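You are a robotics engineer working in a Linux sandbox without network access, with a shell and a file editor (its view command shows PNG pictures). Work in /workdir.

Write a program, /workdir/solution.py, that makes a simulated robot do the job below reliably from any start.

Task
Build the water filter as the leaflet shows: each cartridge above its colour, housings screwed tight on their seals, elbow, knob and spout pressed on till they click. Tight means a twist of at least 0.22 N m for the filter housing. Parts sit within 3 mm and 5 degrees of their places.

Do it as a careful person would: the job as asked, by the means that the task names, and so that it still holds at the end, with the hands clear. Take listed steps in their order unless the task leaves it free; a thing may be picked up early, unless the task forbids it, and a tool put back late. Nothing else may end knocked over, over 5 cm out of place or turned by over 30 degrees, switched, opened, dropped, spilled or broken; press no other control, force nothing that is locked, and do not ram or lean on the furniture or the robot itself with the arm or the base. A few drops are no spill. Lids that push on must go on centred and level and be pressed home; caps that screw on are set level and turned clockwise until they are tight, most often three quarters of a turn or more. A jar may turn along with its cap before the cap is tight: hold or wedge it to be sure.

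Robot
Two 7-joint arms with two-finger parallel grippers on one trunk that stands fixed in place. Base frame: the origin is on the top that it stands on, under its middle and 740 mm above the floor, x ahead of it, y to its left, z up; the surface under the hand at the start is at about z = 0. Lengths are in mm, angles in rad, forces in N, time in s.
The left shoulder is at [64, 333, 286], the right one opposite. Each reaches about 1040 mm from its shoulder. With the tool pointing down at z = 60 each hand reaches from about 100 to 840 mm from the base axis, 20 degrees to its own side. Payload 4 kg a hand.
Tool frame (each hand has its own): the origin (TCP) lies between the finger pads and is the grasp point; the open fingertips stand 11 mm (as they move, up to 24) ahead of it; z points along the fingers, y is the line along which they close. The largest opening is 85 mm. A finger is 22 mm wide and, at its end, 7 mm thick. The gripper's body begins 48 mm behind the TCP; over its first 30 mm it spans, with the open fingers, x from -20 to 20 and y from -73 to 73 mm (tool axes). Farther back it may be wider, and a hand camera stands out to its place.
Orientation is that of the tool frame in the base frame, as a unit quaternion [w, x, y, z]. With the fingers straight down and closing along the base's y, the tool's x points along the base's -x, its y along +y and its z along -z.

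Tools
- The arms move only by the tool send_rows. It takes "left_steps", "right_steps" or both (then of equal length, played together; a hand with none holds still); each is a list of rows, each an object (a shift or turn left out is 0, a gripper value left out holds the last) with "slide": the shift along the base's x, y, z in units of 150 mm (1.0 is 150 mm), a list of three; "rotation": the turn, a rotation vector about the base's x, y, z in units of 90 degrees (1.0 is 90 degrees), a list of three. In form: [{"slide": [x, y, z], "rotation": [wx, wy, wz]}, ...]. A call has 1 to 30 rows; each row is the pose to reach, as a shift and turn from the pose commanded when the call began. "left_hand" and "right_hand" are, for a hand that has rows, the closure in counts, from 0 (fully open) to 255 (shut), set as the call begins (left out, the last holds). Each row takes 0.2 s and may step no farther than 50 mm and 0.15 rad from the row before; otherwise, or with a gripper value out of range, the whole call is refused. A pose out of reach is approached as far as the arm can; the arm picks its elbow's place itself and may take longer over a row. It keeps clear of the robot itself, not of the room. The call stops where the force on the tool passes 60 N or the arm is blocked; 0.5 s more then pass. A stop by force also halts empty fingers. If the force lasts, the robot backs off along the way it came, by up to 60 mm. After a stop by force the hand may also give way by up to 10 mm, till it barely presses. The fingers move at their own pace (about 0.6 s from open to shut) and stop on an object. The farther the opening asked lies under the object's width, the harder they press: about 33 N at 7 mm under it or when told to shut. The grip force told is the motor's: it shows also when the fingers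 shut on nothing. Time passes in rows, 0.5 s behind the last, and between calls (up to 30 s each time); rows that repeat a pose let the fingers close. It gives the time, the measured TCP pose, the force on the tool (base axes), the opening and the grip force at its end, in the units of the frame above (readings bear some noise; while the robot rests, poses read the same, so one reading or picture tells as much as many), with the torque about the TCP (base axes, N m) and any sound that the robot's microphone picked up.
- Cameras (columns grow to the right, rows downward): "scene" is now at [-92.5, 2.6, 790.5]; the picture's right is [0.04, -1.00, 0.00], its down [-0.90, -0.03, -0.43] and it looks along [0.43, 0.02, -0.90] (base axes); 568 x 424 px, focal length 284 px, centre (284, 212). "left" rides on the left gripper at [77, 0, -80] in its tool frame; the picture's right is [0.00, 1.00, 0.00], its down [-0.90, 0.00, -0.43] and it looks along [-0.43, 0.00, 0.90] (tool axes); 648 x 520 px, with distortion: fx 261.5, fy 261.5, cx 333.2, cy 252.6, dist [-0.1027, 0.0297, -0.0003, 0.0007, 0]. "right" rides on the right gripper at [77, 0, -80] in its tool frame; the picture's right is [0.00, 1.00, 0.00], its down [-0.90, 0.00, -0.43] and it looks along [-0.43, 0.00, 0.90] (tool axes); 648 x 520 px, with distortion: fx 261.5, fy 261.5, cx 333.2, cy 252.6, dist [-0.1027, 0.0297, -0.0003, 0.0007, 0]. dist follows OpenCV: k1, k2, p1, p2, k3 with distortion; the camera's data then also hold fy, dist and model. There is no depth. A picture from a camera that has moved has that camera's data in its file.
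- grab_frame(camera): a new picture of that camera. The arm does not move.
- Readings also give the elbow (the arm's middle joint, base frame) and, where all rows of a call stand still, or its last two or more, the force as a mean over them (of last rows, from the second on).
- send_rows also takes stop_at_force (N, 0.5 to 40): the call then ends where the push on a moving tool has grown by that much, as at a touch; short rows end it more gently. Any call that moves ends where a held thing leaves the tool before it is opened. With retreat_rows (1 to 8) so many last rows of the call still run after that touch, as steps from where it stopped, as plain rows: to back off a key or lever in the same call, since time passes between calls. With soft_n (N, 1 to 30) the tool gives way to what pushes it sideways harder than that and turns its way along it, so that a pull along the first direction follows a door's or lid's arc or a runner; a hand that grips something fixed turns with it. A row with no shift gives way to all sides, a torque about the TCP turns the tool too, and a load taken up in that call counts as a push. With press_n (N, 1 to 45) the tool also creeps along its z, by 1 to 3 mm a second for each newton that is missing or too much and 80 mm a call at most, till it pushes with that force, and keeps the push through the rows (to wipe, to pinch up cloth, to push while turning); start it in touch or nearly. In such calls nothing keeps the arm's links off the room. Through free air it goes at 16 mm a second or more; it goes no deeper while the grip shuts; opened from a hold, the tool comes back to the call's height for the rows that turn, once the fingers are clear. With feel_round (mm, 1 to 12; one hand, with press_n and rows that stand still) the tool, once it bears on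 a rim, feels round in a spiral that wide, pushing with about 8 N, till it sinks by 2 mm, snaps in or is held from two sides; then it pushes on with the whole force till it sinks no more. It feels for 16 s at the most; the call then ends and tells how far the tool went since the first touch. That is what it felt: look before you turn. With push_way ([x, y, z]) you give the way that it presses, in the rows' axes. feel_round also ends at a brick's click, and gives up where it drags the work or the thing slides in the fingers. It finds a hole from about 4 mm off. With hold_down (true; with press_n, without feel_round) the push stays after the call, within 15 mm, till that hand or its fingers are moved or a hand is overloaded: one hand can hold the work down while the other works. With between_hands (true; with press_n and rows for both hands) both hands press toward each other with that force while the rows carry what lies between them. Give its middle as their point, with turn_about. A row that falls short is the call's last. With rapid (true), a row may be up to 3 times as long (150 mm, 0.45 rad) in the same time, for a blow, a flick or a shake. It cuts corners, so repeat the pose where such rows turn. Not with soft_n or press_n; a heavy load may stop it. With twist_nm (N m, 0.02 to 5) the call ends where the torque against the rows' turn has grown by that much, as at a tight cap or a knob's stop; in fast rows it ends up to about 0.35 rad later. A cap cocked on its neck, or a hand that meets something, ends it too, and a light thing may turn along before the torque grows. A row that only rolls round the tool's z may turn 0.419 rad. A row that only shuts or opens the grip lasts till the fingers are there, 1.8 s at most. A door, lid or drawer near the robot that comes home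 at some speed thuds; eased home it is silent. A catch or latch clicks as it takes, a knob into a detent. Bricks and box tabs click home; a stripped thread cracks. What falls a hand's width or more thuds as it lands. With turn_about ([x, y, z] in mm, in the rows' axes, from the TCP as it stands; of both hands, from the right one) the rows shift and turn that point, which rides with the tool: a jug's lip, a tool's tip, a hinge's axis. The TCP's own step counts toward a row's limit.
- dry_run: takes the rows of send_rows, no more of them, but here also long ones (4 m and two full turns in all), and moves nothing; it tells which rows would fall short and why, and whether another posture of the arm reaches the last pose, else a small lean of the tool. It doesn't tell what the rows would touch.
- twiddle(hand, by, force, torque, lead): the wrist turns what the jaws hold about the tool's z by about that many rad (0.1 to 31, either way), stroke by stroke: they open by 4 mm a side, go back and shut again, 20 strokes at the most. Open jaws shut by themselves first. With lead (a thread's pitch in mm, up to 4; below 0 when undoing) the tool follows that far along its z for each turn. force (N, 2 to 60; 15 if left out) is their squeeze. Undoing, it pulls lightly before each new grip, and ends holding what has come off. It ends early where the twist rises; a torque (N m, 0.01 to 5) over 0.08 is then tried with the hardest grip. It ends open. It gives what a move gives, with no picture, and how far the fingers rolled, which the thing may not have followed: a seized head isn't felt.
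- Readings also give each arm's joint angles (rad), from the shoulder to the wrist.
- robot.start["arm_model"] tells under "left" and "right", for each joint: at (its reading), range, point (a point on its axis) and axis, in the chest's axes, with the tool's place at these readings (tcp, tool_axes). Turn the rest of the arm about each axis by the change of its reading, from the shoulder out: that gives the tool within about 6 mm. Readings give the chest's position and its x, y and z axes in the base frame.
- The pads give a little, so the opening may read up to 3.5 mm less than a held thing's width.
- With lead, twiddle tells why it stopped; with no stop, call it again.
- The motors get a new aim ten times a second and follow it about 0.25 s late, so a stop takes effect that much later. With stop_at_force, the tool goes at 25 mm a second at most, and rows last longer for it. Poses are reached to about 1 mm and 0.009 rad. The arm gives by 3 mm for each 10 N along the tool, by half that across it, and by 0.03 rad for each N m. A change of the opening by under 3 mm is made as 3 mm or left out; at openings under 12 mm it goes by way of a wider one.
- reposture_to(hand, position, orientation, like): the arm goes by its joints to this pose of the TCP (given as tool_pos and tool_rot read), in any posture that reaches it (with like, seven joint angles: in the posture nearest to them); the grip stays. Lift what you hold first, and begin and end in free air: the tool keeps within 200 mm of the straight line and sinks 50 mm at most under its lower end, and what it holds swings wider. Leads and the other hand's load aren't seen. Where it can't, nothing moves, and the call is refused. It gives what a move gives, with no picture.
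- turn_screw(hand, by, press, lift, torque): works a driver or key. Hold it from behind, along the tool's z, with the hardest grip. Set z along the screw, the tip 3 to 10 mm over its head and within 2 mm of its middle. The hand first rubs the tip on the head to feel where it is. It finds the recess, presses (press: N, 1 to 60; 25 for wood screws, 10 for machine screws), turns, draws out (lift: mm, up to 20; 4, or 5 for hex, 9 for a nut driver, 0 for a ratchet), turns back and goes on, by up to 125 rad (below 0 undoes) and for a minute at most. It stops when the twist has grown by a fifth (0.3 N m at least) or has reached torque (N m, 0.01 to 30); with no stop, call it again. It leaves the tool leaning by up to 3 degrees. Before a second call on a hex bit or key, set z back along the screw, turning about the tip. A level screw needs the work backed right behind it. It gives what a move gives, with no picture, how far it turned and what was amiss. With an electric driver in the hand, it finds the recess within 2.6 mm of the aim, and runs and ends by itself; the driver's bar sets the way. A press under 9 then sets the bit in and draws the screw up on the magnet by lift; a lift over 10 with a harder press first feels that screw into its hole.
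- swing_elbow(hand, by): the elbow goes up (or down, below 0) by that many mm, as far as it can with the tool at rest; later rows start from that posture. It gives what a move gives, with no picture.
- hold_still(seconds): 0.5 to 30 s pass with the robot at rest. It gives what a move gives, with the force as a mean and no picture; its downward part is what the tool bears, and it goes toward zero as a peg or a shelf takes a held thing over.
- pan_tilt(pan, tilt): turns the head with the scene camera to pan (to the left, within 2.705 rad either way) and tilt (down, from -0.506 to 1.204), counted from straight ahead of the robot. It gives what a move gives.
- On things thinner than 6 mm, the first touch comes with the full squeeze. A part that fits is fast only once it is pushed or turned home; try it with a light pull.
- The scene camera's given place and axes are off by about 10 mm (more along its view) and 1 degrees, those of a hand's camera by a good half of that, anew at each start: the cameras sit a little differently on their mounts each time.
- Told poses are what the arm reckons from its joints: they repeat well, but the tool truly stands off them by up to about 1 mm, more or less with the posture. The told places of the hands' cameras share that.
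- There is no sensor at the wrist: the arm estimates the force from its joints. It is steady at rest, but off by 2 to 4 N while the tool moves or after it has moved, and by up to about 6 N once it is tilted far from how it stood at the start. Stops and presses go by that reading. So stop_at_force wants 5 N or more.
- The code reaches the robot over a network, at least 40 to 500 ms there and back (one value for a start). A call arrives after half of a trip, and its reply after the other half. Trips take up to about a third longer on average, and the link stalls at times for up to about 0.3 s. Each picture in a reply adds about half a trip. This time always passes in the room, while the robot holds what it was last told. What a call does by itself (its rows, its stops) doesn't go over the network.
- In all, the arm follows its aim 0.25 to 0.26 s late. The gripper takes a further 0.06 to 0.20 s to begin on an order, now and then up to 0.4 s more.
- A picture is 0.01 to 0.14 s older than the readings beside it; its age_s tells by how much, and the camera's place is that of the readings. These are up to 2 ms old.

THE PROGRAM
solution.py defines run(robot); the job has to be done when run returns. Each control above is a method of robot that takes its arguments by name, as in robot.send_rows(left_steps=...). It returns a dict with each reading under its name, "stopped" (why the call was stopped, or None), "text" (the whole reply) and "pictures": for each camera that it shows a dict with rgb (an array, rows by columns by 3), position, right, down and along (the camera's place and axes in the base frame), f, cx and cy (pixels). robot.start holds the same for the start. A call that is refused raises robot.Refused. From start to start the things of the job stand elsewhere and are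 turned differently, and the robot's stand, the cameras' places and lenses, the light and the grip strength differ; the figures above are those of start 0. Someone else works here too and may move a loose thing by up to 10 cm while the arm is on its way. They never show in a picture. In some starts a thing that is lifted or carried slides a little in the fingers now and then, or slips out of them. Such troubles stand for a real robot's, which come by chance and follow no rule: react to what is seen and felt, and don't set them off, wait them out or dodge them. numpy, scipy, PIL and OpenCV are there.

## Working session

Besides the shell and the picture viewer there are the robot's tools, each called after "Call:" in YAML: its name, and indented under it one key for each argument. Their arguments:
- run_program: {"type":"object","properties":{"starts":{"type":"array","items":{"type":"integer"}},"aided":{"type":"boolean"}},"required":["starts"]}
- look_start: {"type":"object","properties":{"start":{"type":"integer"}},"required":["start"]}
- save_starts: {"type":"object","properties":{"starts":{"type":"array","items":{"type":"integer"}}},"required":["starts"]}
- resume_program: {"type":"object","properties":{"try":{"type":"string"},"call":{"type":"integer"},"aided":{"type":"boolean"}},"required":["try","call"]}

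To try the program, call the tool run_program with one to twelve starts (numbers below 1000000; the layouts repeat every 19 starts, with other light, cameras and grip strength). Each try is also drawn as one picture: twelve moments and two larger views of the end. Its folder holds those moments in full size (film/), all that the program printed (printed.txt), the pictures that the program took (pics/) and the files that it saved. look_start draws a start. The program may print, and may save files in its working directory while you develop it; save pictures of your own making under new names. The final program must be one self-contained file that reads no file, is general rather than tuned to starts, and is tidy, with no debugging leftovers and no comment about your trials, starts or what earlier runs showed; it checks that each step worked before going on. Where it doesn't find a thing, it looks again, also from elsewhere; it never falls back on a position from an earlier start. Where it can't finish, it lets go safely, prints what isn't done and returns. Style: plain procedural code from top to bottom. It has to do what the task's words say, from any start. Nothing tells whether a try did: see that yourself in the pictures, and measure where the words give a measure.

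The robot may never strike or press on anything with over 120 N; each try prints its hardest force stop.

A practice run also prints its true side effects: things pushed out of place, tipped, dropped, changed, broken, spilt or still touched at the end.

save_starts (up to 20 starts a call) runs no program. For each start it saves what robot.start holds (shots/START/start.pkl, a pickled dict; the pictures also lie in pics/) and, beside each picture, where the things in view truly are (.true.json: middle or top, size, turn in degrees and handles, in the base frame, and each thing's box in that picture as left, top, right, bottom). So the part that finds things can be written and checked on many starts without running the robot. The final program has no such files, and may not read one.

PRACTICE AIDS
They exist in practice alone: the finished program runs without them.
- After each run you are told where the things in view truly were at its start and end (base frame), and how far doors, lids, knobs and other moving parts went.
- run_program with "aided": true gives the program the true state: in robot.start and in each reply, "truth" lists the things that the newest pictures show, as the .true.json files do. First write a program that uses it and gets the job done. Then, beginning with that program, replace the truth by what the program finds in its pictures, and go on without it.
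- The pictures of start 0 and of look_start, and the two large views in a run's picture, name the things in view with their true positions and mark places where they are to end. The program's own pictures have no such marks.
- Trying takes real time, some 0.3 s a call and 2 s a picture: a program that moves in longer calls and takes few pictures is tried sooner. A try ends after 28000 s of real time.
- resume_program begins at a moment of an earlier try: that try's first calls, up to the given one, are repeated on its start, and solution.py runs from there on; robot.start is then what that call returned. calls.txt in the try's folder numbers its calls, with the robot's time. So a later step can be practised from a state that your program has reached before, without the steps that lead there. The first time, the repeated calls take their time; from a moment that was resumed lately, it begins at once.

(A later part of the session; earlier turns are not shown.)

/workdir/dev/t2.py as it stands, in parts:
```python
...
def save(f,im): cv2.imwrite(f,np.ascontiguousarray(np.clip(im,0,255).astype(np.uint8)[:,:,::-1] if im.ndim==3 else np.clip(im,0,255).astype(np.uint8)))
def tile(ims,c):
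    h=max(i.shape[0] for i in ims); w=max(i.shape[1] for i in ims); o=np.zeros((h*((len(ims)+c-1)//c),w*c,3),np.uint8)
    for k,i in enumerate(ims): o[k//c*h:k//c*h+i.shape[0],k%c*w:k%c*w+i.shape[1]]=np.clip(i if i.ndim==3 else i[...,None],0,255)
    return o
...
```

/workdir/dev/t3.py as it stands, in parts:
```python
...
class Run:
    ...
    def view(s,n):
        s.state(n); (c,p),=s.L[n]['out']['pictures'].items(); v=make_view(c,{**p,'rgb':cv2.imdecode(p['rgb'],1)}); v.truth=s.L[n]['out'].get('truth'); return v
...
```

View /tmp/a.png

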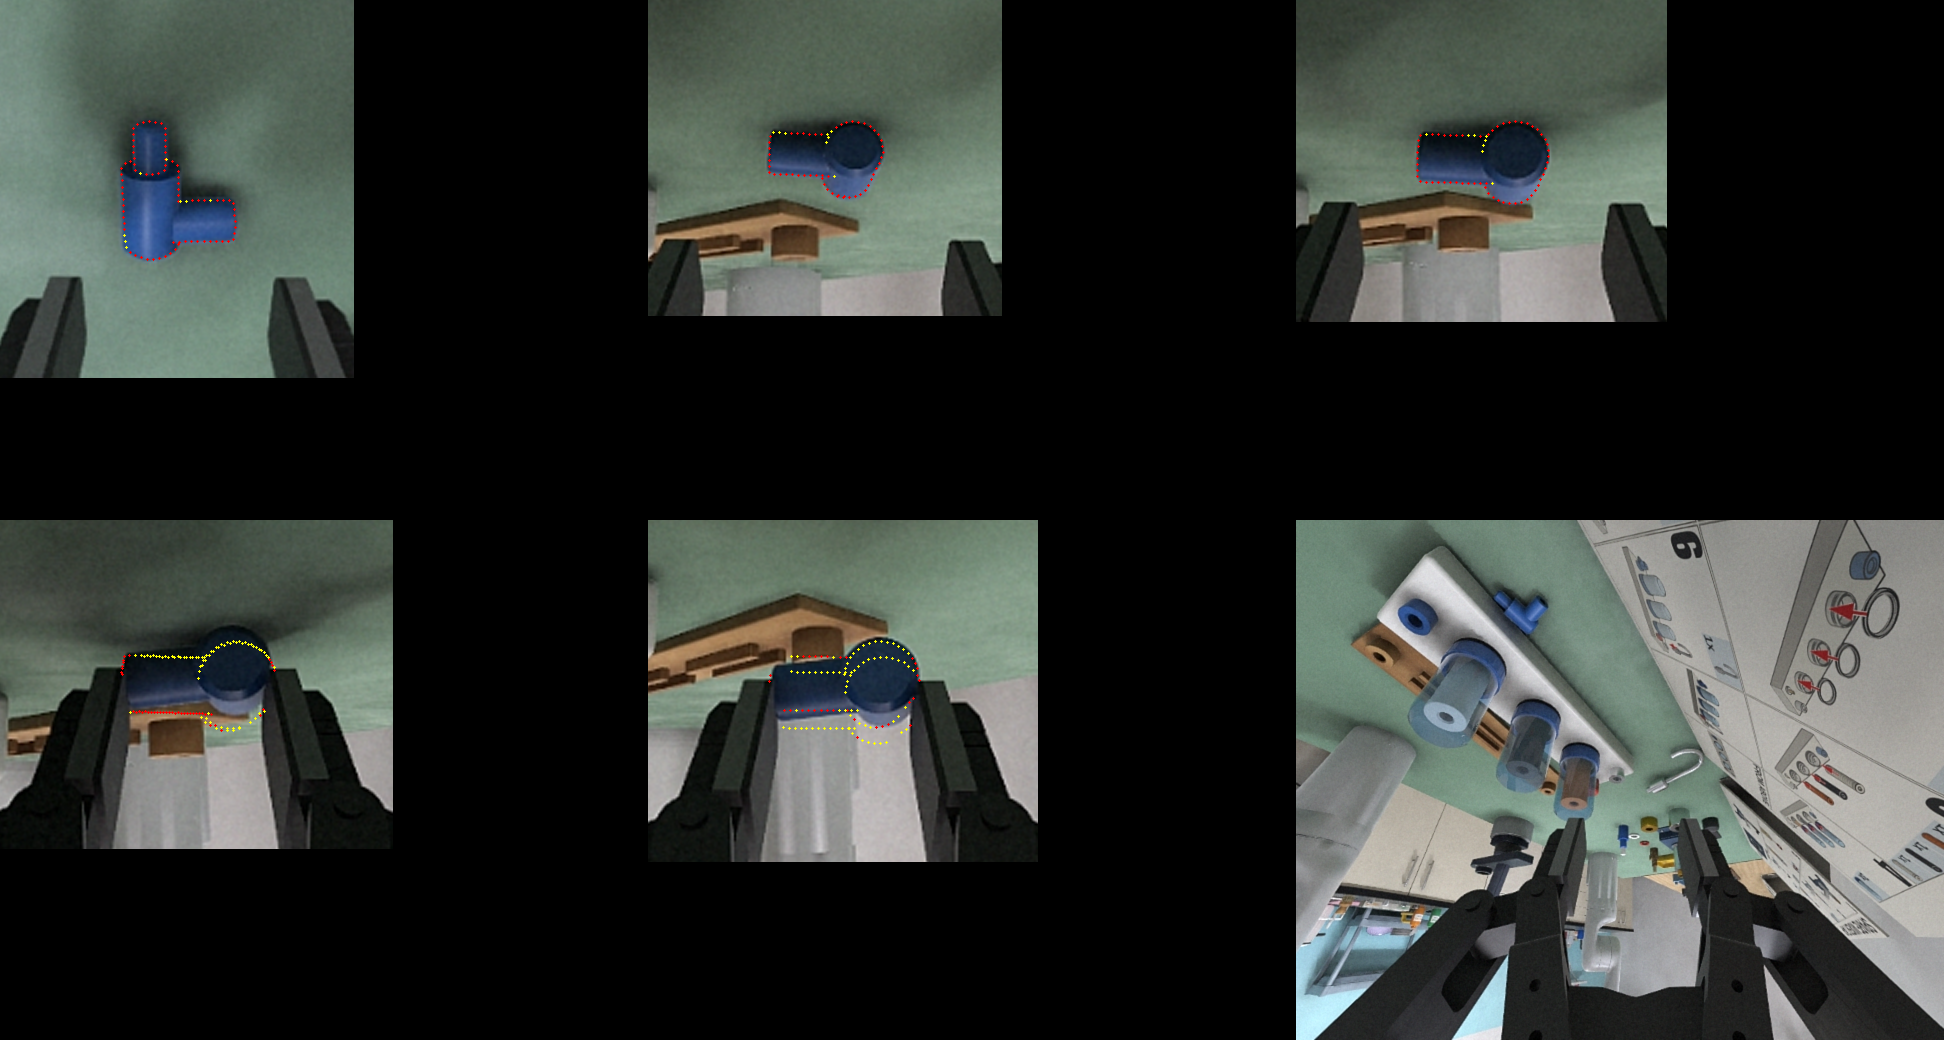

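```bash
cd /workdir/runs/050_start16; cat printed.txt | head -30; n=$(grep -n "SETBACK the white" dbg.txt | head -1 | cut -d: -f1); sed -n "$((n-14)),$((n+45))p" dbg.txt | cut -c1-170
```

```text
seal: the seal slipped out of the fingers
white cartridge: the white cartridge slipped out of the fingers
white cartridge: the white cartridge is not where it was
white cartridge: the white cartridge is not where it was
white cartridge: the white cartridge was not found
white cartridge: the white cartridge was not found
white cartridge: the white cartridge was not found
white cartridge: the white cartridge was not found
white cartridge: the white cartridge was not found
white cartridge: the white cartridge was not found
Not done: white cartridge, black cartridge, orange cartridge, housing, housing, housing, knob, elbow, spout
real 2896 cpu 651
 453 p453  737.6 confirm filter base 0.73 at 365.7,360.1,25.0 tilt 0.0 yaw -0.2 | err 0.7,0.1,0.0 true tilt 0 yaw -90.0
 455 p453  740.5 VAR lean 20 near 53.2 tilt 7.8
 462 p462  752.1 confirm filter base 0.88 at 365.7,360.1,25.0 tilt 0.0 yaw -0.2 | err 0.7,0.1,0.0 true tilt 0 yaw -90.0
 462 p462  752.1 flat 0.95 seal 0.95 at 365.9,274.5,36.5 tilt 0.0 yaw -0.2 | err -0.1,-0.5,-0.5 true tilt 0 yaw -88.0
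 463 p463  752.1 confirm filter base 0.81 at 365.6,360.0,25.0 tilt 0.0 yaw -0.1 | err 0.6,0.0,0.0 true tilt 0 yaw -90.0
 463 p463  752.1 seated seal 0.00 at 365.5,275.0,36.5 tilt 0.0 yaw -0.1 | err -0.5,0.0,-0.5 true tilt 0 yaw -88.0
 463 p463  752.1 move white cartridge left (1, 40, 0, 0) open 57.0 last True cost 2.3
 470 p470  769.4 confirm white cartridge 0.64 at 163.1,334.2,40.0 tilt 0.0 yaw 3.8 | err 1.1,0.2,0.0 true tilt 0 yaw -50.0
 472 p472  771.5 confirm white cartridge 0.47 at 162.8,333.7,40.0 tilt 0.0 yaw 15.3 | err 0.8,-0.3,0.0 true tilt 0 yaw -50.0
 474 p472  774.7   send_rows left {'left_hand': 255} p [170.7, 335.2, 69.8] F [0.2, -0.1, -1.9] w 33.2   
 475 p475  774.7 confirm white cartridge 0.43 at 163.2,333.0,40.6 tilt 0.4 yaw 15.0 | err 1.2,-0.0,0.6 true tilt 0 yaw -49.0
 475 p475  774.7 looks white cartridge 0.00 at 163.2,333.0,40.5 tilt 0.3 yaw 15.1 | err 1.2,-0.0,0.5 true tilt 0 yaw -49.0
 477 p477  777.3 held 16 prior white cartridge 0.47 at 163.7,333.2,90.1 tilt 0.4 yaw 15.1 | err 0.7,0.2,0.1 true tilt 0 yaw -49.0
 480 p477  785.3   reposture_to left {} p [296.8, 436.0, 172.4] F [0.2, 2.8, -2.2] w 0.0  stopped (left hand): the held thing left the tool; the commanded pose is now the
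 480 p477  785.3 SETBACK the white cartridge slipped out of the fingers
 507 p507  820.5 confirm filter base 0.82 at 364.9,360.8,25.0 tilt 0.0 yaw -0.1 | err -0.1,0.8,0.0 true tilt 0 yaw -90.0
 507 p507  820.5 confirm seal board 0.80 at 257.0,341.1,12.0 tilt 0.0 yaw 4.1 | err -0.0,1.1,-0.0 true tilt 0 yaw -86.0
 507 p507  820.5 confirm housing 0.89 at 305.3,667.1,26.3 tilt 91.7 yaw -164.7 | err 0.3,2.1,0.3 true tilt 92 yaw 106.0
 507 p507  820.5 confirm housing 0.86 at 187.2,703.1,26.3 tilt 91.7 yaw 175.5 | err 0.2,2.1,0.3 true tilt 92 yaw 85.0
 507 p507  820.5 confirm housing 0.88 at 101.6,540.0,26.3 tilt 91.7 yaw 172.7 | err -1.4,2.0,0.3 true tilt 92 yaw 83.0
 507 p507  820.5 confirm black cartridge 0.79 at 300.1,128.9,40.0 tilt 0.0 yaw 8.1 | err -0.9,-0.1,-0.0 true tilt 0 yaw 108.0
 507 p507  820.5 confirm knob 1.00 at 441.1,62.7,11.5 tilt 0.0 yaw 0.7 | err -0.9,0.7,-0.5 true tilt 0 yaw -48.0
 507 p507  820.5 confirm elbow 0.88 at 461.7,424.8,8.7 tilt 90.3 yaw 178.4 | err 0.7,0.8,0.7 true tilt 90 yaw 178.0
 507 p507  820.5 confirm spout 0.79 at 367.2,27.7,8.8 tilt 93.2 yaw 39.5 | err 0.2,-0.3,-0.2 true tilt 94 yaw -35.0
 507 p507  820.5   guess 0.50 False white cartridge 0.18 at 285.8,442.5,40.0 tilt 0.0 yaw -3.5 | err -20.2,2.5,-2.0 true tilt 41 yaw -112.0
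 507 p507  820.5   guess 0.44 False white cartridge 0.10 at 121.7,348.9,40.0 tilt 0.0 yaw 0.2 | err -184.3,-91.1,-2.0 true tilt 41 yaw -112.0
 507 p507  820.5   guess 0.34 False white cartridge 0.22 at 271.1,439.8,16.5 tilt 90.0 yaw -92.0 | err -34.9,-0.2,-25.5 true tilt 41 yaw -112.0
 507 p507  820.5   guess 0.63 True white cartridge 0.28 at 358.4,247.3,49.1 tilt 95.7 yaw -25.3 | err 52.4,-192.7,7.1 true tilt 41 yaw -112.0
 507 p507  820.5   guess 0.63 True white cartridge 0.16 at 117.5,349.5,53.4 tilt 27.3 yaw 0.6 | err -188.5,-90.5,11.4 true tilt 41 yaw -112.0
 507 p507  820.5   guess 0.62 True white cartridge 0.18 at 480.8,269.6,80.5 tilt 41.5 yaw 91.1 | err 174.8,-170.4,38.5 true tilt 41 yaw -112.0
 507 p507  820.5   guess 0.62 True white cartridge 0.23 at 492.1,276.6,77.3 tilt 74.7 yaw -89.7 | err 186.1,-163.4,35.3 true tilt 41 yaw -112.0
 507 p507  820.5   guess 0.60 True white cartridge 0.14 at 128.4,347.5,76.4 tilt 14.6 yaw 10.6 | err -177.6,-92.5,34.4 true tilt 41 yaw -112.0
 507 p507  820.5   guess 0.60 True white cartridge 0.35 at 486.3,274.5,82.6 tilt 64.6 yaw 93.1 | err 180.3,-165.5,40.6 true tilt 41 yaw -112.0
 507 p507  820.5   guess 0.60 True white cartridge 0.38 at 492.4,339.2,80.2 tilt 48.6 yaw -122.9 | err 186.4,-100.8,38.2 true tilt 41 yaw -112.0
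 507 p507  820.5   guess 0.58 True white cartridge 0.35 at 290.0,443.1,46.8 tilt 15.8 yaw 13.8 | err -16.0,3.1,4.8 true tilt 41 yaw -112.0
 507 p507  820.5   guess 0.58 True white cartridge 0.24 at 290.1,439.9,49.8 tilt 4.6 yaw -1.9 | err -15.9,-0.1,7.8 true tilt 41 yaw -112.0
 507 p507  820.5   guess 0.57 True white cartridge 0.29 at 494.3,465.9,83.1 tilt 48.4 yaw -120.1 | err 188.3,25.9,41.1 true tilt 41 yaw -112.0
 607 p607  982.4 confirm filter base 0.92 at 364.5,360.5,25.0 tilt 0.0 yaw -0.0 | err -0.5,0.5,0.0 true tilt 0 yaw -90.0
 607 p607  982.4 confirm seal board 0.86 at 257.0,340.9,12.0 tilt 0.0 yaw 4.1 | err 0.0,0.9,-0.0 true tilt 0 yaw -86.0
 607 p607  982.4 confirm housing 0.92 at 304.8,666.8,26.3 tilt 91.7 yaw -164.5 | err -0.2,1.8,0.3 true tilt 92 yaw 106.0
 607 p607  982.4 confirm housing 0.94 at 187.3,702.4,26.3 tilt 91.7 yaw 175.2 | err 0.3,1.4,0.3 true tilt 92 yaw 85.0
 607 p607  982.4 confirm housing 0.91 at 102.4,539.0,26.3 tilt 91.7 yaw 172.6 | err -0.6,1.0,0.3 true tilt 92 yaw 83.0
 607 p607  982.4 confirm orange cartridge 0.89 at 131.9,-38.0,40.0 tilt 0.0 yaw -5.5 | err -0.1,-0.0,0.0 true tilt 0 yaw -131.0
 607 p607  982.4 confirm black cartridge 0.76 at 300.2,129.2,40.0 tilt 0.0 yaw 10.3 | err -0.8,0.2,-0.0 true tilt 0 yaw 108.0
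 607 p607  982.4 confirm knob 0.91 at 441.1,62.8,11.5 tilt 0.0 yaw 0.7 | err -0.9,0.8,-0.5 true tilt 0 yaw -48.0
 607 p607  982.4 confirm elbow 0.96 at 460.5,424.7,8.9 tilt 89.9 yaw 178.9 | err -0.5,0.7,0.9 true tilt 90 yaw 178.0
 607 p607  982.4 confirm spout 0.57 at 367.4,29.9,8.8 tilt 92.2 yaw 46.0 | err 0.4,1.9,-0.2 true tilt 94 yaw -35.0
 644 p644 1053.2 confirm housing 0.95 at 187.4,700.7,26.3 tilt 91.7 yaw 174.5 | err 0.4,-0.3,0.3 true tilt 92 yaw 85.0
 644 p644 1053.2 confirm housing 0.84 at 102.2,538.9,26.3 tilt 91.7 yaw 172.3 | err -0.8,0.9,0.3 true tilt 92 yaw 83.0
 644 p644 1053.2 confirm knob 0.47 at 438.9,62.0,11.5 tilt 0.0 yaw 0.5 | err -3.1,-0.0,-0.5 true tilt 0 yaw -48.0
 644 p644 1053.2   guess 0.32 True white cartridge 0.10 at 37.5,782.2,76.1 tilt 74.3 yaw -172.4 | err -268.5,342.2,34.1 true tilt 41 yaw -112.0
 644 p644 1053.2   guess 0.32 True white cartridge 0.08 at 65.8,776.8,81.6 tilt 78.3 yaw 178.9 | err -240.2,336.8,39.6 true tilt 41 yaw -112.0
 671 p671 1096.6 confirm filter base 0.82 at 364.6,360.7,25.0 tilt 0.0 yaw -0.2 | err -0.4,0.7,0.0 true tilt 0 yaw -90.0
 671 p671 1096.6 confirm seal board 0.76 at 257.1,341.2,12.0 tilt 0.0 yaw 4.0 | err 0.1,1.2,-0.0 true tilt 0 yaw -86.0
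 671 p671 1096.6 confirm housing 0.86 at 305.1,666.7,26.3 tilt 91.7 yaw -164.2 | err 0.1,1.7,0.3 true tilt 92 yaw 106.0
 671 p671 1096.6 confirm housing 0.82 at 187.4,702.4,26.3 tilt 91.7 yaw 174.7 | err 0.4,1.4,0.3 true tilt 92 yaw 85.0
 671 p671 1096.6 confirm housing 0.89 at 101.8,539.9,26.3 tilt 91.7 yaw 172.9 | err -1.2,1.9,0.3 true tilt 92 yaw 83.0
 671 p671 1096.6 confirm elbow 0.83 at 461.2,425.0,9.0 tilt 90.0 yaw 178.7 | err 0.2,1.0,1.0 true tilt 90 yaw 178.0
 671 p671 1096.6   guess 0.53 False white cartridge 0.19 at 287.5,441.8,40.0 tilt 0.0 yaw -4.7 | err -18.5,1.8,-2.0 true tilt 41 yaw -112.0
 671 p671 1096.6   guess 0.38 False white cartridge 0.27 at 284.5,439.0,16.5 tilt 90.0 yaw 91.3 | err -21.5,-1.0,-25.5 true tilt 41 yaw -112.0
```

```bash
cd /workdir/runs/050_start16; grep -n "refound\|SETBACK\|move " dbg.txt | tail -22 | cut -c1-170; cd /workdir/dev; cat > c20.py <<'E'
exec(open('t3.py').read())
R_=Run('050_start16')
ps=[p for p in R_.pics if 480<p<=507]; print(ps)
ims=[R_.view(p).rgb for p in ps]
save('/tmp/a.png',tile(ims,2))
E
python c20.py
```

```text
53: 325 p325  531.9 move seal left (1, 0, 0, 0) open 18.0 last True cost 6.3
68: 353 p347  567.9 SETBACK the seal slipped out of the fingers
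87: 395 p395  628.3 refound seal 1.00 at 365.2,445.7,36.3 tilt 1.1 yaw -75.1 | err 0.2,0.7,-0.7 true tilt 0 yaw -58.0
88: 395 p395  628.3 move seal left (1, 0, 0, 0) open 18.0 last True cost 5.9
108: 434 p434  707.6 move seal left (1, 0, 0, 0) open 18.0 last True cost 5.7
126: 463 p463  752.1 move white cartridge left (1, 40, 0, 0) open 57.0 last True cost 2.3
134: 480 p477  785.3 SETBACK the white cartridge slipped out of the fingers
190: 671 p671 1096.6 refound white cartridge 1.00 at 384.2,280.4,63.8 tilt 75.7 yaw 100.7 | err 78.2,-159.6,21.8 true tilt 41 yaw -112.0
191: 671 p671 1096.6 move white cartridge left (1, 40, 180, 0) open 57.0 last True cost 2.6
193: 676 p676 1124.3 SETBACK the white cartridge is not where it was
218: 701 p701 1155.1 refound white cartridge 1.00 at 306.0,442.5,42.1 tilt 51.3 yaw 11.2 | err -0.0,2.5,0.1 true tilt 41 yaw -112.0
219: 701 p701 1155.1 move white cartridge left (0, 20, 180, 0) open 57.0 last True cost 3.0
221: 706 p706 1183.1 SETBACK the white cartridge is not where it was
256: 868 p868 1449.2 SETBACK the white cartridge was not found
302:1075 p1075 1786.6 SETBACK the white cartridge was not found
352:1232 p1232 2039.2 SETBACK the white cartridge was not found
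395:1399 p1399 2305.7 SETBACK the white cartridge was not found
448:1557 p1557 2567.8 SETBACK the white cartridge was not found
514:1788 p1788 2954.5 SETBACK the white cartridge was not found
[485, 492, 501, 507]
```

View /tmp/a.png

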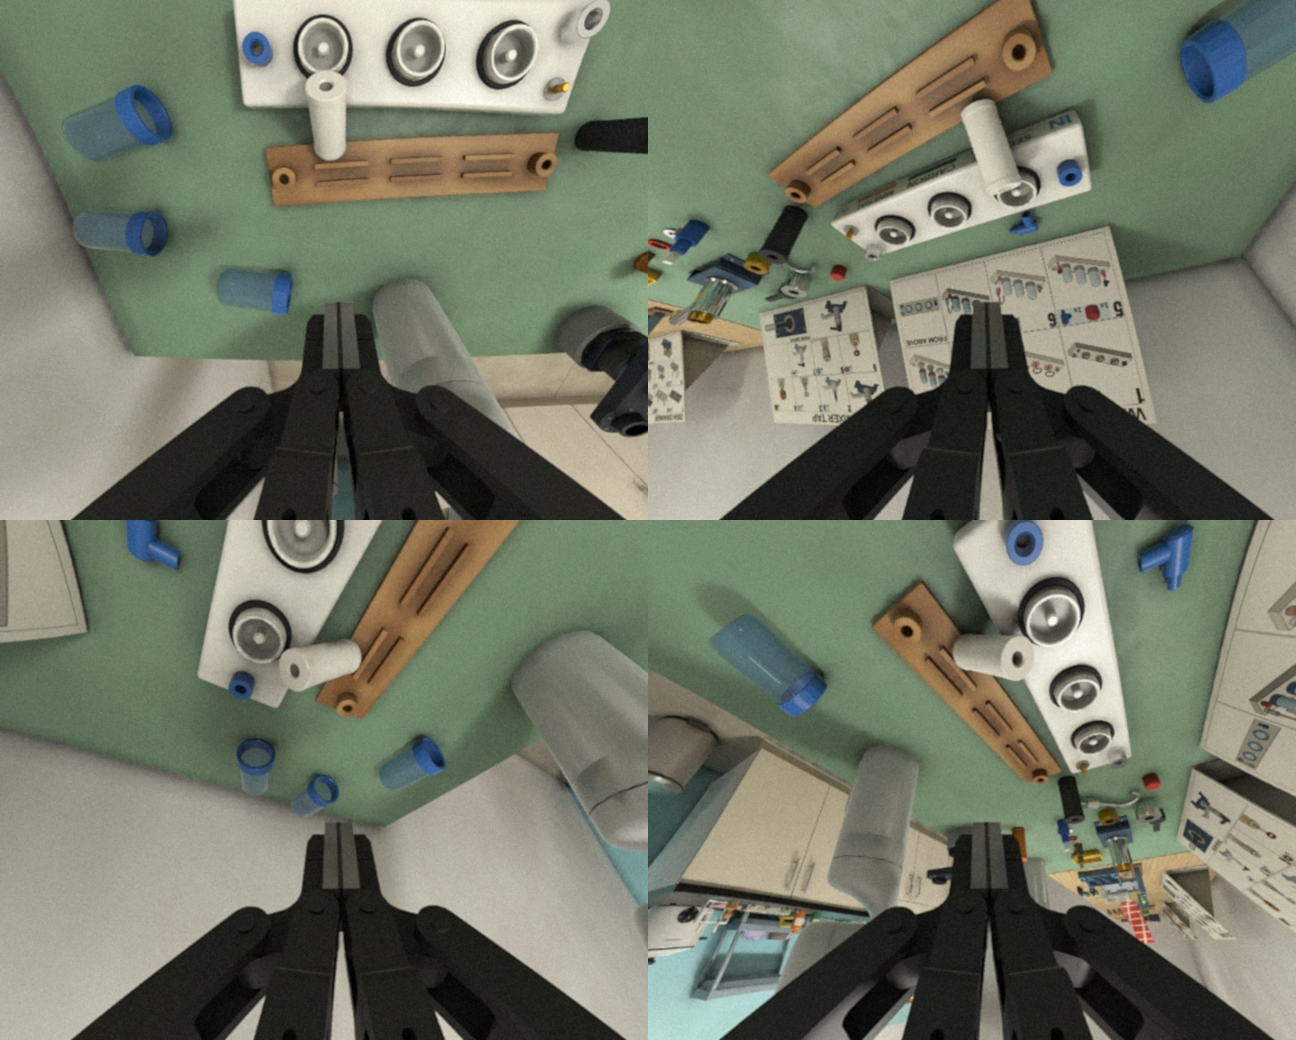

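```bash
cd /workdir/runs/050_start61; cat printed.txt | head -30; grep -n "refound\|SETBACK\|move \|SLID\|found spout" dbg.txt | tail -42 | cut -c1-170; cd /workdir/dev; cat > c20.py <<'E'
exec(open('t3.py').read())
R_=Run('050_start61')
h=R_.heights; im=cv2.applyColorMap(np.clip(h*2,0,255).astype(np.uint8),cv2.COLORMAP_JET)[...,::-1].copy(); im[h<=0]=0
im=cv2.resize(im,None,fx=4,fy=4,interpolation=cv2.INTER_NEAREST)
for x,y in ((400,-335),(415,-296)): cv2.circle(im,(int((y+800)/6*4),int((x+100)/6*4)),4,(255,255,255),1)
im=im[::-1,::-1]
ps=R_.pics[:8]; print(ps)
save('/tmp/a.png',tile([im[:,400:],R_.view(R_.pics[5]).rgb,R_.view(R_.pics[6]).rgb,R_.view(R_.pics[4]).rgb],2))
print([(t['name'],t['centre'],t.get('size')) for t in R_.view(R_.pics[6]).truth])
E
python c20.py
```

```text
Could not get a view: the right arm does not take the posture asked
housing: the housing slipped out of the fingers
housing: the housing is not where it was
housing: the housing does not go down into its place
housing: the housing does not go down into its place
housing: the housing does not go down into its place
housing: the housing does not go down into its place
housing: the housing does not go down into its place
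housing: the housing does not go down into its place
housing: the housing slipped out of the fingers
spout: the spout is not where it was
Could not get a view: no clear way for the left arm
spout: the spout was not found
spout: the spout was not found
Could not get a view: no clear way for the left arm
spout: the spout was not found
spout: the spout slipped out of the fingers
Could not get a view: the right arm does not take the posture asked
Could not get a view: stopped (left hand): the arm was blocked (upper arm on something outside); the commanded pose is now the measured one
spout: the spout was not found
spout: the spout is not where it was
spout: the spout is not where it was
spout: no grip found for the spout
Not done: spout
real 5079 cpu 1879
217: 746 p746 1506.0 move housing left (1, 35, 0, 0) open 73.0 last False cost 8.6
228: 780 p780 1573.3 SETBACK the housing is not where it was
262: 805 p805 1612.5 refound housing 0.00 at 385.2,306.0,46.0 tilt 0.0 yaw -5.1 | err -0.8,0.0,0.0 true tilt 0 yaw -76.0
263: 805 p805 1612.5 move housing left (0, 0, 0, 0) open 73.0 last True cost 0.9
278: 840 p840 1756.5 move housing left (1, 75, 180, 0) open 64.0 last False cost 11.4
286: 865 p865 1799.5 SLID housing 0.70 at 415.1,-294.6,147.8 tilt 1.0 yaw 30.1 | err -0.9,0.4,-0.2 true tilt 2 yaw 121.0
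288: 868 p868 1806.0 SLID housing 0.74 at 415.3,-295.9,85.2 tilt 2.0 yaw 29.8 | err -1.7,1.1,1.2 true tilt 1 yaw 120.0
292: 873 p873 1815.7 SLID housing 0.32 at 414.6,-299.9,58.5 tilt 1.5 yaw 30.0 | err -1.4,-0.9,-25.5 true tilt 2 yaw 121.0
293: 873 p873 1815.7 SETBACK the housing does not go down into its place
300: 885 p885 1840.1 SETBACK the housing does not go down into its place
307: 897 p897 1863.9 SETBACK the housing does not go down into its place
314: 909 p909 1887.8 SETBACK the housing does not go down into its place
321: 924 p924 1918.6 SETBACK the housing does not go down into its place
328: 936 p936 1943.1 SETBACK the housing does not go down into its place
331: 943 p943 1958.0 SLID housing 0.37 at 415.6,-294.3,151.5 tilt 0.3 yaw 29.8 | err 1.6,-3.3,-25.5 true tilt 1 yaw 120.0
334: 952 p952 1973.6 move housing right (0, 0, 0, 0) open 73.0 last True cost 1.9
341: 980 p979 2024.0 SETBACK the housing slipped out of the fingers
360:1015 p1015 2082.5 refound housing 0.00 at 335.1,-280.0,26.3 tilt 91.7 yaw -100.0 | err 0.1,0.0,-0.7 true tilt 92 yaw 79.0
361:1015 p1015 2082.5 move housing left (1, 60, 0, 0) open 58.0 last False cost 19.1
370:1051 p1051 2178.5 SLID housing 0.54 at 416.7,-298.5,55.6 tilt 6.2 yaw 0.4 | err -1.3,-1.5,1.6 true tilt 10 yaw -151.0
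373:1058 p1058 2192.0 move housing right (0, 0, 0, 0) open 73.0 last True cost 2.6
388:1105 p1105 2346.6 move knob right (0, 0, 0, 0) open 50.0 last True cost 1.1
407:1137 p1137 2403.8 move elbow right (2, 30, 0, 270) open 58.5 last False cost 10.7
419:1187 p1187 2490.4 move elbow right (0, 0, 0, 90) open 58.5 last True cost 2.0
426:1204 p1204 2516.7 SLID elbow 0.84 at 204.3,203.9,82.9 tilt 0.6 yaw 130.0 | err -0.7,-0.1,1.9 true tilt 1 yaw -139.0
441:1286 p1286 2665.8 move spout right (1, 70, 180, 150) open 47.0 last False cost 35.3
443:1302 p1302 2722.2 SETBACK the spout is not where it was
496:1520 p1520 3189.6 SETBACK the spout was not found
537:1735 p1735 3702.8 SETBACK the spout was not found
584:1932 p1932 4149.2 SETBACK the spout was not found
603:1987 p1987 4270.4 refound spout 1.00 at 206.7,-133.5,9.4 tilt 86.2 yaw -164.7 | err 0.7,0.5,-2.6 true tilt 89 yaw -93.0
604:1987 p1987 4270.4 move spout right (0, 45, 0, 285) open 47.0 last True cost 7.5
612:2006 p2004 4333.6 SETBACK the spout slipped out of the fingers
648:2164 p2164 4666.1 SETBACK the spout was not found
701:2399 p2399 5167.4 refound spout 1.00 at 352.0,-564.3,63.5 tilt 88.0 yaw -166.0 | err 170.0,-423.3,50.5 true tilt 76 yaw -118.0
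702:2399 p2399 5167.4 move spout right (1, 50, 180, 0) open 47.0 last False cost 22.6
704:2407 p2407 5208.9 SETBACK the spout is not where it was
721:2433 p2433 5250.4 refound spout 1.00 at 352.5,-565.8,66.6 tilt 93.2 yaw 121.4 | err 170.5,-424.8,53.6 true tilt 76 yaw -118.0
722:2433 p2433 5250.4 move spout right (1, 70, 180, 330) open 47.0 last False cost 24.1
724:2443 p2443 5296.8 SETBACK the spout is not where it was
741:2468 p2468 5334.6 refound spout 1.00 at 506.4,-474.6,30.4 tilt 98.9 yaw 161.2 | err 324.4,-333.6,17.4 true tilt 76 yaw -118.0
742:2468 p2468 5334.6 SETBACK no grip found for the spout
[12, 14, 21, 25, 35, 39, 52, 62]
[('housing seal', [206.0, 131.0, 19.0], [53.0, 53.0, 5.0]), ('sediment cartridge', [168.0, -257.0, 40.0], [33.0, 33.0, 80.0]), ('housing seal', [202.0, 46.0, 19.0], [53.0, 53.0, 5.0]), ('carbon cartridge', [465.0, 76.0, 40.0], [33.0, 33.0, 80.0]), ('housing seal', [198.0, -39.0, 19.0], [53.0, 53.0, 5.0]), ('mineral cartridge', [318.0, -172.0, 40.0], [33.0, 33.0, 80.0]), ('filter housing', [460.0, 175.0, 26.0], [54.0, 54.0, 92.0]), ('filter housing', [90.0, 200.0, 26.0], [54.0, 54.0, 92.0]), ('filter housing', [413.0, 300.0, 26.0], [54.0, 54.0, 92.0]), ('inlet elbow', [313.0, 413.0, 8.0], [18.0, 35.0, 42.0]), ('valve knob', [460.0, -122.0, 12.0], [27.0, 27.0, 23.0]), ('swivel spout', [206.0, -134.0, 12.0], [23.0, 68.0, 130.0]), ('tap leaflet', [609.0, -450.0, 133.0], [420.0, 193.0, 265.0]), ('tap cover', [400.0, -335.0, 19.0], [48.0, 48.0, 38.0]), ('tap handle', [450.0, -445.0, 13.0], [100.0, 40.0, 26.0]), ('knurled clamp ring', [320.0, -340.0, 12.0], [41.0, 41.0, 24.0])]
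```

View /tmp/a.png

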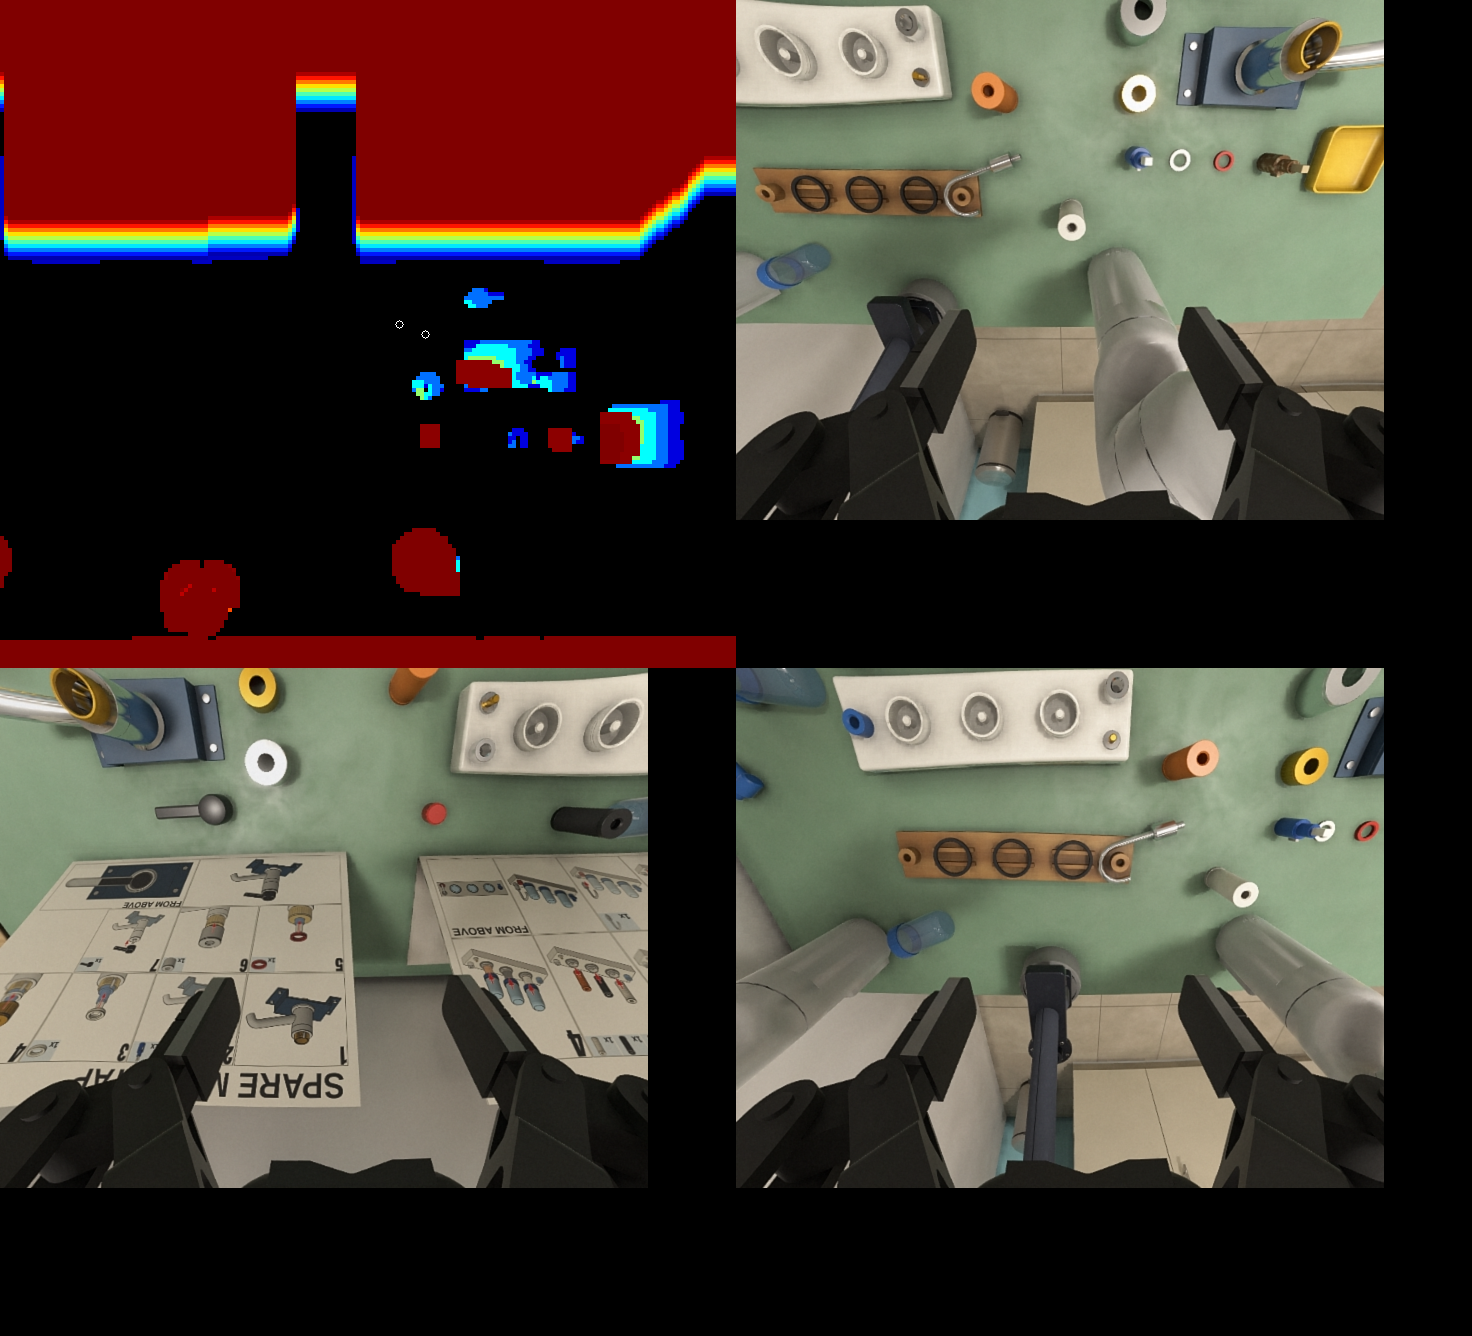

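```bash
cd /workdir/runs/050_start61; grep -n "spout" dbg.txt | sed -n 1,48p | cut -c1-150; cd /workdir/dev; cat a2.py; ls worlds; ls ../runs | grep -c .; du -sh ../runs; df -h /workdir | tail -1
```

```text
24: 133 p133  230.4   guess 0.55 False spout 0.30 at 251.4,-128.6,8.7 tilt 93.7 yaw 20.0 | err 45.4,5.4,-3.3 true tilt 89 yaw -94.0
25: 133 p133  230.4   guess 0.54 False spout 0.16 at -50.6,420.8,8.8 tilt 93.9 yaw -15.9 | err -256.6,554.8,-3.2 true tilt 89 yaw -94.0
26: 133 p133  230.4   guess 0.54 False spout 0.27 at -34.0,421.9,8.8 tilt 94.1 yaw 5.9 | err -240.0,555.9,-3.2 true tilt 89 yaw -94.0
27: 133 p133  230.4   guess 0.52 False spout 0.09 at -49.0,463.6,8.9 tilt 94.0 yaw 16.3 | err -255.0,597.6,-3.1 true tilt 89 yaw -94.0
28: 133 p133  230.4   guess 0.51 False spout 0.30 at 211.2,-157.4,8.8 tilt 94.6 yaw -159.4 | err 5.2,-23.4,-3.2 true tilt 89 yaw -94.0
29: 133 p133  230.4   guess 0.50 False spout 0.07 at -51.8,376.2,8.9 tilt 93.7 yaw -23.6 | err -257.8,510.2,-3.1 true tilt 89 yaw -94.0
33: 264 p264  491.0   guess 0.59 False spout 0.30 at 250.1,-127.2,8.8 tilt 93.7 yaw 20.1 | err 44.1,6.8,-3.2 true tilt 89 yaw -94.0
34: 264 p264  491.0   guess 0.58 False spout 0.31 at 207.7,-142.8,8.8 tilt 93.6 yaw -160.1 | err 1.7,-8.8,-3.2 true tilt 89 yaw -94.0
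35: 264 p264  491.0   guess 0.54 False spout 0.11 at -46.9,441.4,8.8 tilt 93.8 yaw 3.2 | err -252.9,575.4,-3.2 true tilt 89 yaw -94.0
36: 264 p264  491.0   guess 0.53 False spout 0.23 at -81.1,431.5,8.8 tilt 94.1 yaw -175.6 | err -287.1,565.5,-3.2 true tilt 89 yaw -94.0
37: 264 p264  491.0   guess 0.52 False spout 0.07 at -48.5,420.0,8.8 tilt 94.1 yaw -12.1 | err -254.5,554.0,-3.2 true tilt 89 yaw -94.0
38: 264 p264  491.0   guess 0.50 False spout 0.05 at -44.9,369.0,8.8 tilt 93.8 yaw -0.3 | err -250.9,503.0,-3.2 true tilt 89 yaw -94.0
39: 424 p424  786.5   guess 0.53 False spout 0.07 at -50.1,399.2,8.8 tilt 93.8 yaw 12.2 | err -256.1,533.2,-3.2 true tilt 89 yaw -94.0
40: 424 p424  786.5   guess 0.53 False spout 0.28 at 250.9,-126.6,8.8 tilt 93.5 yaw 20.5 | err 44.9,7.4,-3.2 true tilt 89 yaw -94.0
41: 424 p424  786.5   guess 0.53 False spout 0.08 at -45.0,421.9,8.8 tilt 94.1 yaw 0.9 | err -251.0,555.9,-3.2 true tilt 89 yaw -94.0
42: 424 p424  786.5   guess 0.52 False spout 0.07 at -52.4,373.9,8.8 tilt 93.8 yaw 14.1 | err -258.4,507.9,-3.2 true tilt 89 yaw -94.0
43: 424 p424  786.5   guess 0.49 False spout 0.10 at -40.1,412.0,8.8 tilt 94.6 yaw -0.5 | err -246.1,546.0,-3.2 true tilt 89 yaw -94.0
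44: 424 p424  786.5   guess 0.49 False spout 0.03 at -52.3,378.4,8.9 tilt 93.9 yaw -11.7 | err -258.3,512.4,-3.1 true tilt 89 yaw -94.0
58: 424 p424  786.5 found spout
173: 659 p659 1261.2   guess 0.55 False spout 0.06 at -56.0,15.7,8.9 tilt 93.9 yaw -40.7 | err -262.0,150.7,-3.1 true tilt 89 yaw -94.0
174: 659 p659 1261.2   guess 0.54 False spout 0.23 at -36.2,325.2,8.8 tilt 94.0 yaw 1.8 | err -242.2,460.2,-3.2 true tilt 89 yaw -94.0
175: 659 p659 1261.2   guess 0.52 False spout 0.09 at -98.4,65.4,8.8 tilt 93.9 yaw -158.7 | err -304.4,200.4,-3.2 true tilt 89 yaw -94.0
176: 659 p659 1261.2   guess 0.50 False spout 0.13 at -91.5,35.5,8.8 tilt 94.1 yaw 138.4 | err -297.5,170.5,-3.2 true tilt 89 yaw -94.0
177: 659 p659 1261.2   guess 0.48 False spout 0.10 at -56.0,77.0,8.9 tilt 94.1 yaw -32.6 | err -262.0,212.0,-3.1 true tilt 89 yaw -94.0
178: 659 p659 1261.2   guess 0.48 False spout 0.06 at -75.6,326.7,8.9 tilt 94.1 yaw 6.0 | err -281.6,461.7,-3.1 true tilt 89 yaw -94.0
179: 659 p659 1261.2   guess 0.77 True spout 0.16 at 163.6,360.4,58.7 tilt 88.2 yaw -86.6 | err -42.4,495.4,46.7 true tilt 89 yaw -94.0
180: 659 p659 1261.2   guess 0.74 True spout 0.03 at 202.7,362.9,84.1 tilt 85.3 yaw -93.8 | err -3.3,497.9,72.1 true tilt 89 yaw -94.0
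181: 659 p659 1261.2   guess 0.74 True spout 0.10 at 216.5,382.2,82.2 tilt 91.1 yaw 95.6 | err 10.5,517.2,70.2 true tilt 89 yaw -94.0
182: 659 p659 1261.2   guess 0.73 True spout 0.20 at 152.6,381.7,58.5 tilt 88.0 yaw 97.5 | err -53.4,516.7,46.5 true tilt 89 yaw -94.0
183: 659 p659 1261.2   guess 0.69 True spout 0.34 at 151.7,390.2,67.1 tilt 90.4 yaw 90.9 | err -54.3,525.2,55.1 true tilt 89 yaw -94.0
184: 659 p659 1261.2   guess 0.68 True spout 0.17 at 165.0,371.6,56.4 tilt 89.8 yaw 86.6 | err -41.0,506.6,44.4 true tilt 89 yaw -94.0
185: 659 p659 1261.2   guess 0.68 True spout 0.07 at 206.7,374.8,77.1 tilt 84.2 yaw -28.7 | err 0.7,509.8,65.1 true tilt 89 yaw -94.0
186: 659 p659 1261.2   guess 0.67 True spout 0.14 at 124.8,380.8,61.0 tilt 96.0 yaw 86.9 | err -81.2,515.8,49.0 true tilt 89 yaw -94.0
187: 659 p659 1261.2   guess 0.67 True spout 0.02 at -114.3,308.5,58.9 tilt 88.1 yaw -176.8 | err -320.3,443.5,46.9 true tilt 89 yaw -94.0
188: 659 p659 1261.2   guess 0.67 True spout 0.01 at -115.8,327.1,47.6 tilt 92.5 yaw 178.8 | err -321.8,462.1,35.6 true tilt 89 yaw -94.0
246: 805 p805 1612.5   guess 0.60 False spout 0.14 at 215.2,517.5,8.9 tilt 93.4 yaw 88.0 | err 9.2,652.5,-3.1 true tilt 89 yaw -94.0
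247: 805 p805 1612.5   guess 0.59 False spout 0.16 at 520.0,512.5,8.8 tilt 93.6 yaw 84.4 | err 314.0,647.5,-3.2 true tilt 89 yaw -94.0
248: 805 p805 1612.5   guess 0.57 False spout 0.12 at 176.8,515.2,8.8 tilt 93.9 yaw 94.6 | err -29.2,650.2,-3.2 true tilt 89 yaw -94.0
249: 805 p805 1612.5   guess 0.57 False spout 0.36 at 600.2,150.7,8.8 tilt 94.5 yaw 6.4 | err 394.2,285.7,-3.2 true tilt 89 yaw -94.0
250: 805 p805 1612.5   guess 0.57 False spout 0.18 at 488.7,512.4,8.8 tilt 94.3 yaw 87.4 | err 282.7,647.4,-3.2 true tilt 89 yaw -94.0
251: 805 p805 1612.5   guess 0.53 False spout 0.18 at 495.8,140.2,8.7 tilt 93.5 yaw -178.6 | err 289.8,275.2,-3.3 true tilt 89 yaw -94.0
252: 805 p805 1612.5   guess 0.76 True spout 0.24 at 321.3,175.4,62.0 tilt 75.7 yaw 154.0 | err 115.3,310.4,50.0 true tilt 89 yaw -94.0
253: 805 p805 1612.5   guess 0.76 True spout 0.33 at 460.5,206.4,58.0 tilt 92.3 yaw 176.0 | err 254.5,341.4,46.0 true tilt 89 yaw -94.0
254: 805 p805 1612.5   guess 0.75 True spout 0.28 at 330.0,159.2,57.8 tilt 88.8 yaw 115.9 | err 124.0,294.2,45.8 true tilt 89 yaw -94.0
255: 805 p805 1612.5   guess 0.73 True spout 0.17 at 249.6,510.8,25.8 tilt 77.4 yaw 94.7 | err 43.6,645.8,13.8 true tilt 89 yaw -94.0
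256: 805 p805 1612.5   guess 0.73 True spout 0.27 at 489.4,203.4,63.6 tilt 93.5 yaw 3.6 | err 283.4,338.4,51.6 true tilt 89 yaw -94.0
257: 805 p805 1612.5   guess 0.72 True spout 0.33 at 491.0,204.4,26.1 tilt 92.0 yaw -5.6 | err 285.0,339.4,14.1 true tilt 89 yaw -94.0
258: 805 p805 1612.5   guess 0.72 True spout 0.27 at 468.5,198.4,63.6 tilt 88.8 yaw 179.6 | err 262.5,333.4,51.6 true tilt 89 yaw -94.0
# replay the survey's thinking on logged views
exec(open('t3.py').read())
def resurvey(name):
    global scan_table
    r=Run(name); begin(S.robot); S.base_place=r_bp=pickle.load(open(r.dir+'/notes.pkl','rb'))['base_place']; S.furniture=[None]
    V=[r.view(i) for i in r.pics]; V=[v for v in V if v.camera!='scene'][:12]
    truth=[t for v in V for t in v.truth]
    scan_table=lambda off=0: V if off==0 else []
    t0=time.process_time(); survey(); out=[]
    TN={'housing':'filter housing','seal':'housing seal','white cartridge':'sediment cartridge','black cartridge':'carbon cartridge','orange cartridge':'mineral cartridge','knob':'valve knob','elbow':'inlet elbow','spout':'swivel spout'}
    for t in S.things:
        if t.pose is None: out.append(t.name+' MISSING'); continue
        m=(t.pose@shift(*{'elbow':(8.75,0,21),'spout':(22.5,0,65),'base':(0,0,25),'board':(0,0,12),'housing':(0,0,46),'cartridge':(0,0,40),'knob':(0,0,11.5),'seal':(0,0,2.5)}[t.kind]))[:3,3]
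        d=min((m-u['centre'] for u in truth if u['name']==TN.get(t.name,t.name)),key=np.linalg.norm)
        if np.linalg.norm(d)>1.8 or t.kind=='base': out.append(f'{t.name} {d.round(1)}')
    print(name,round(time.process_time()-t0),out,flush=True)
    pickle.dump(dict(world=[(t.kind,t.name,t.pose) for t in S.things],heights=S.dev_heights,wall=S.wall,base_place=S.base_place,read=S.read,start=S.robot.start),open(f'worlds/{int(name.split("start")[1])%19}.pkl','wb'))
if __name__=='__main__':
    for n in sys.argv[1:]: resurvey(n)
0.pkl
1.pkl
10.pkl
11.pkl
12.pkl
13.pkl
14.pkl
15.pkl
16.pkl
17.pkl
18.pkl
2.pkl
3.pkl
4.pkl
5.pkl
6.pkl
7.pkl
8.pkl
9.pkl
133
8.2G	../runs
/dev/vda        252G  9.9G   72G  13% /
```

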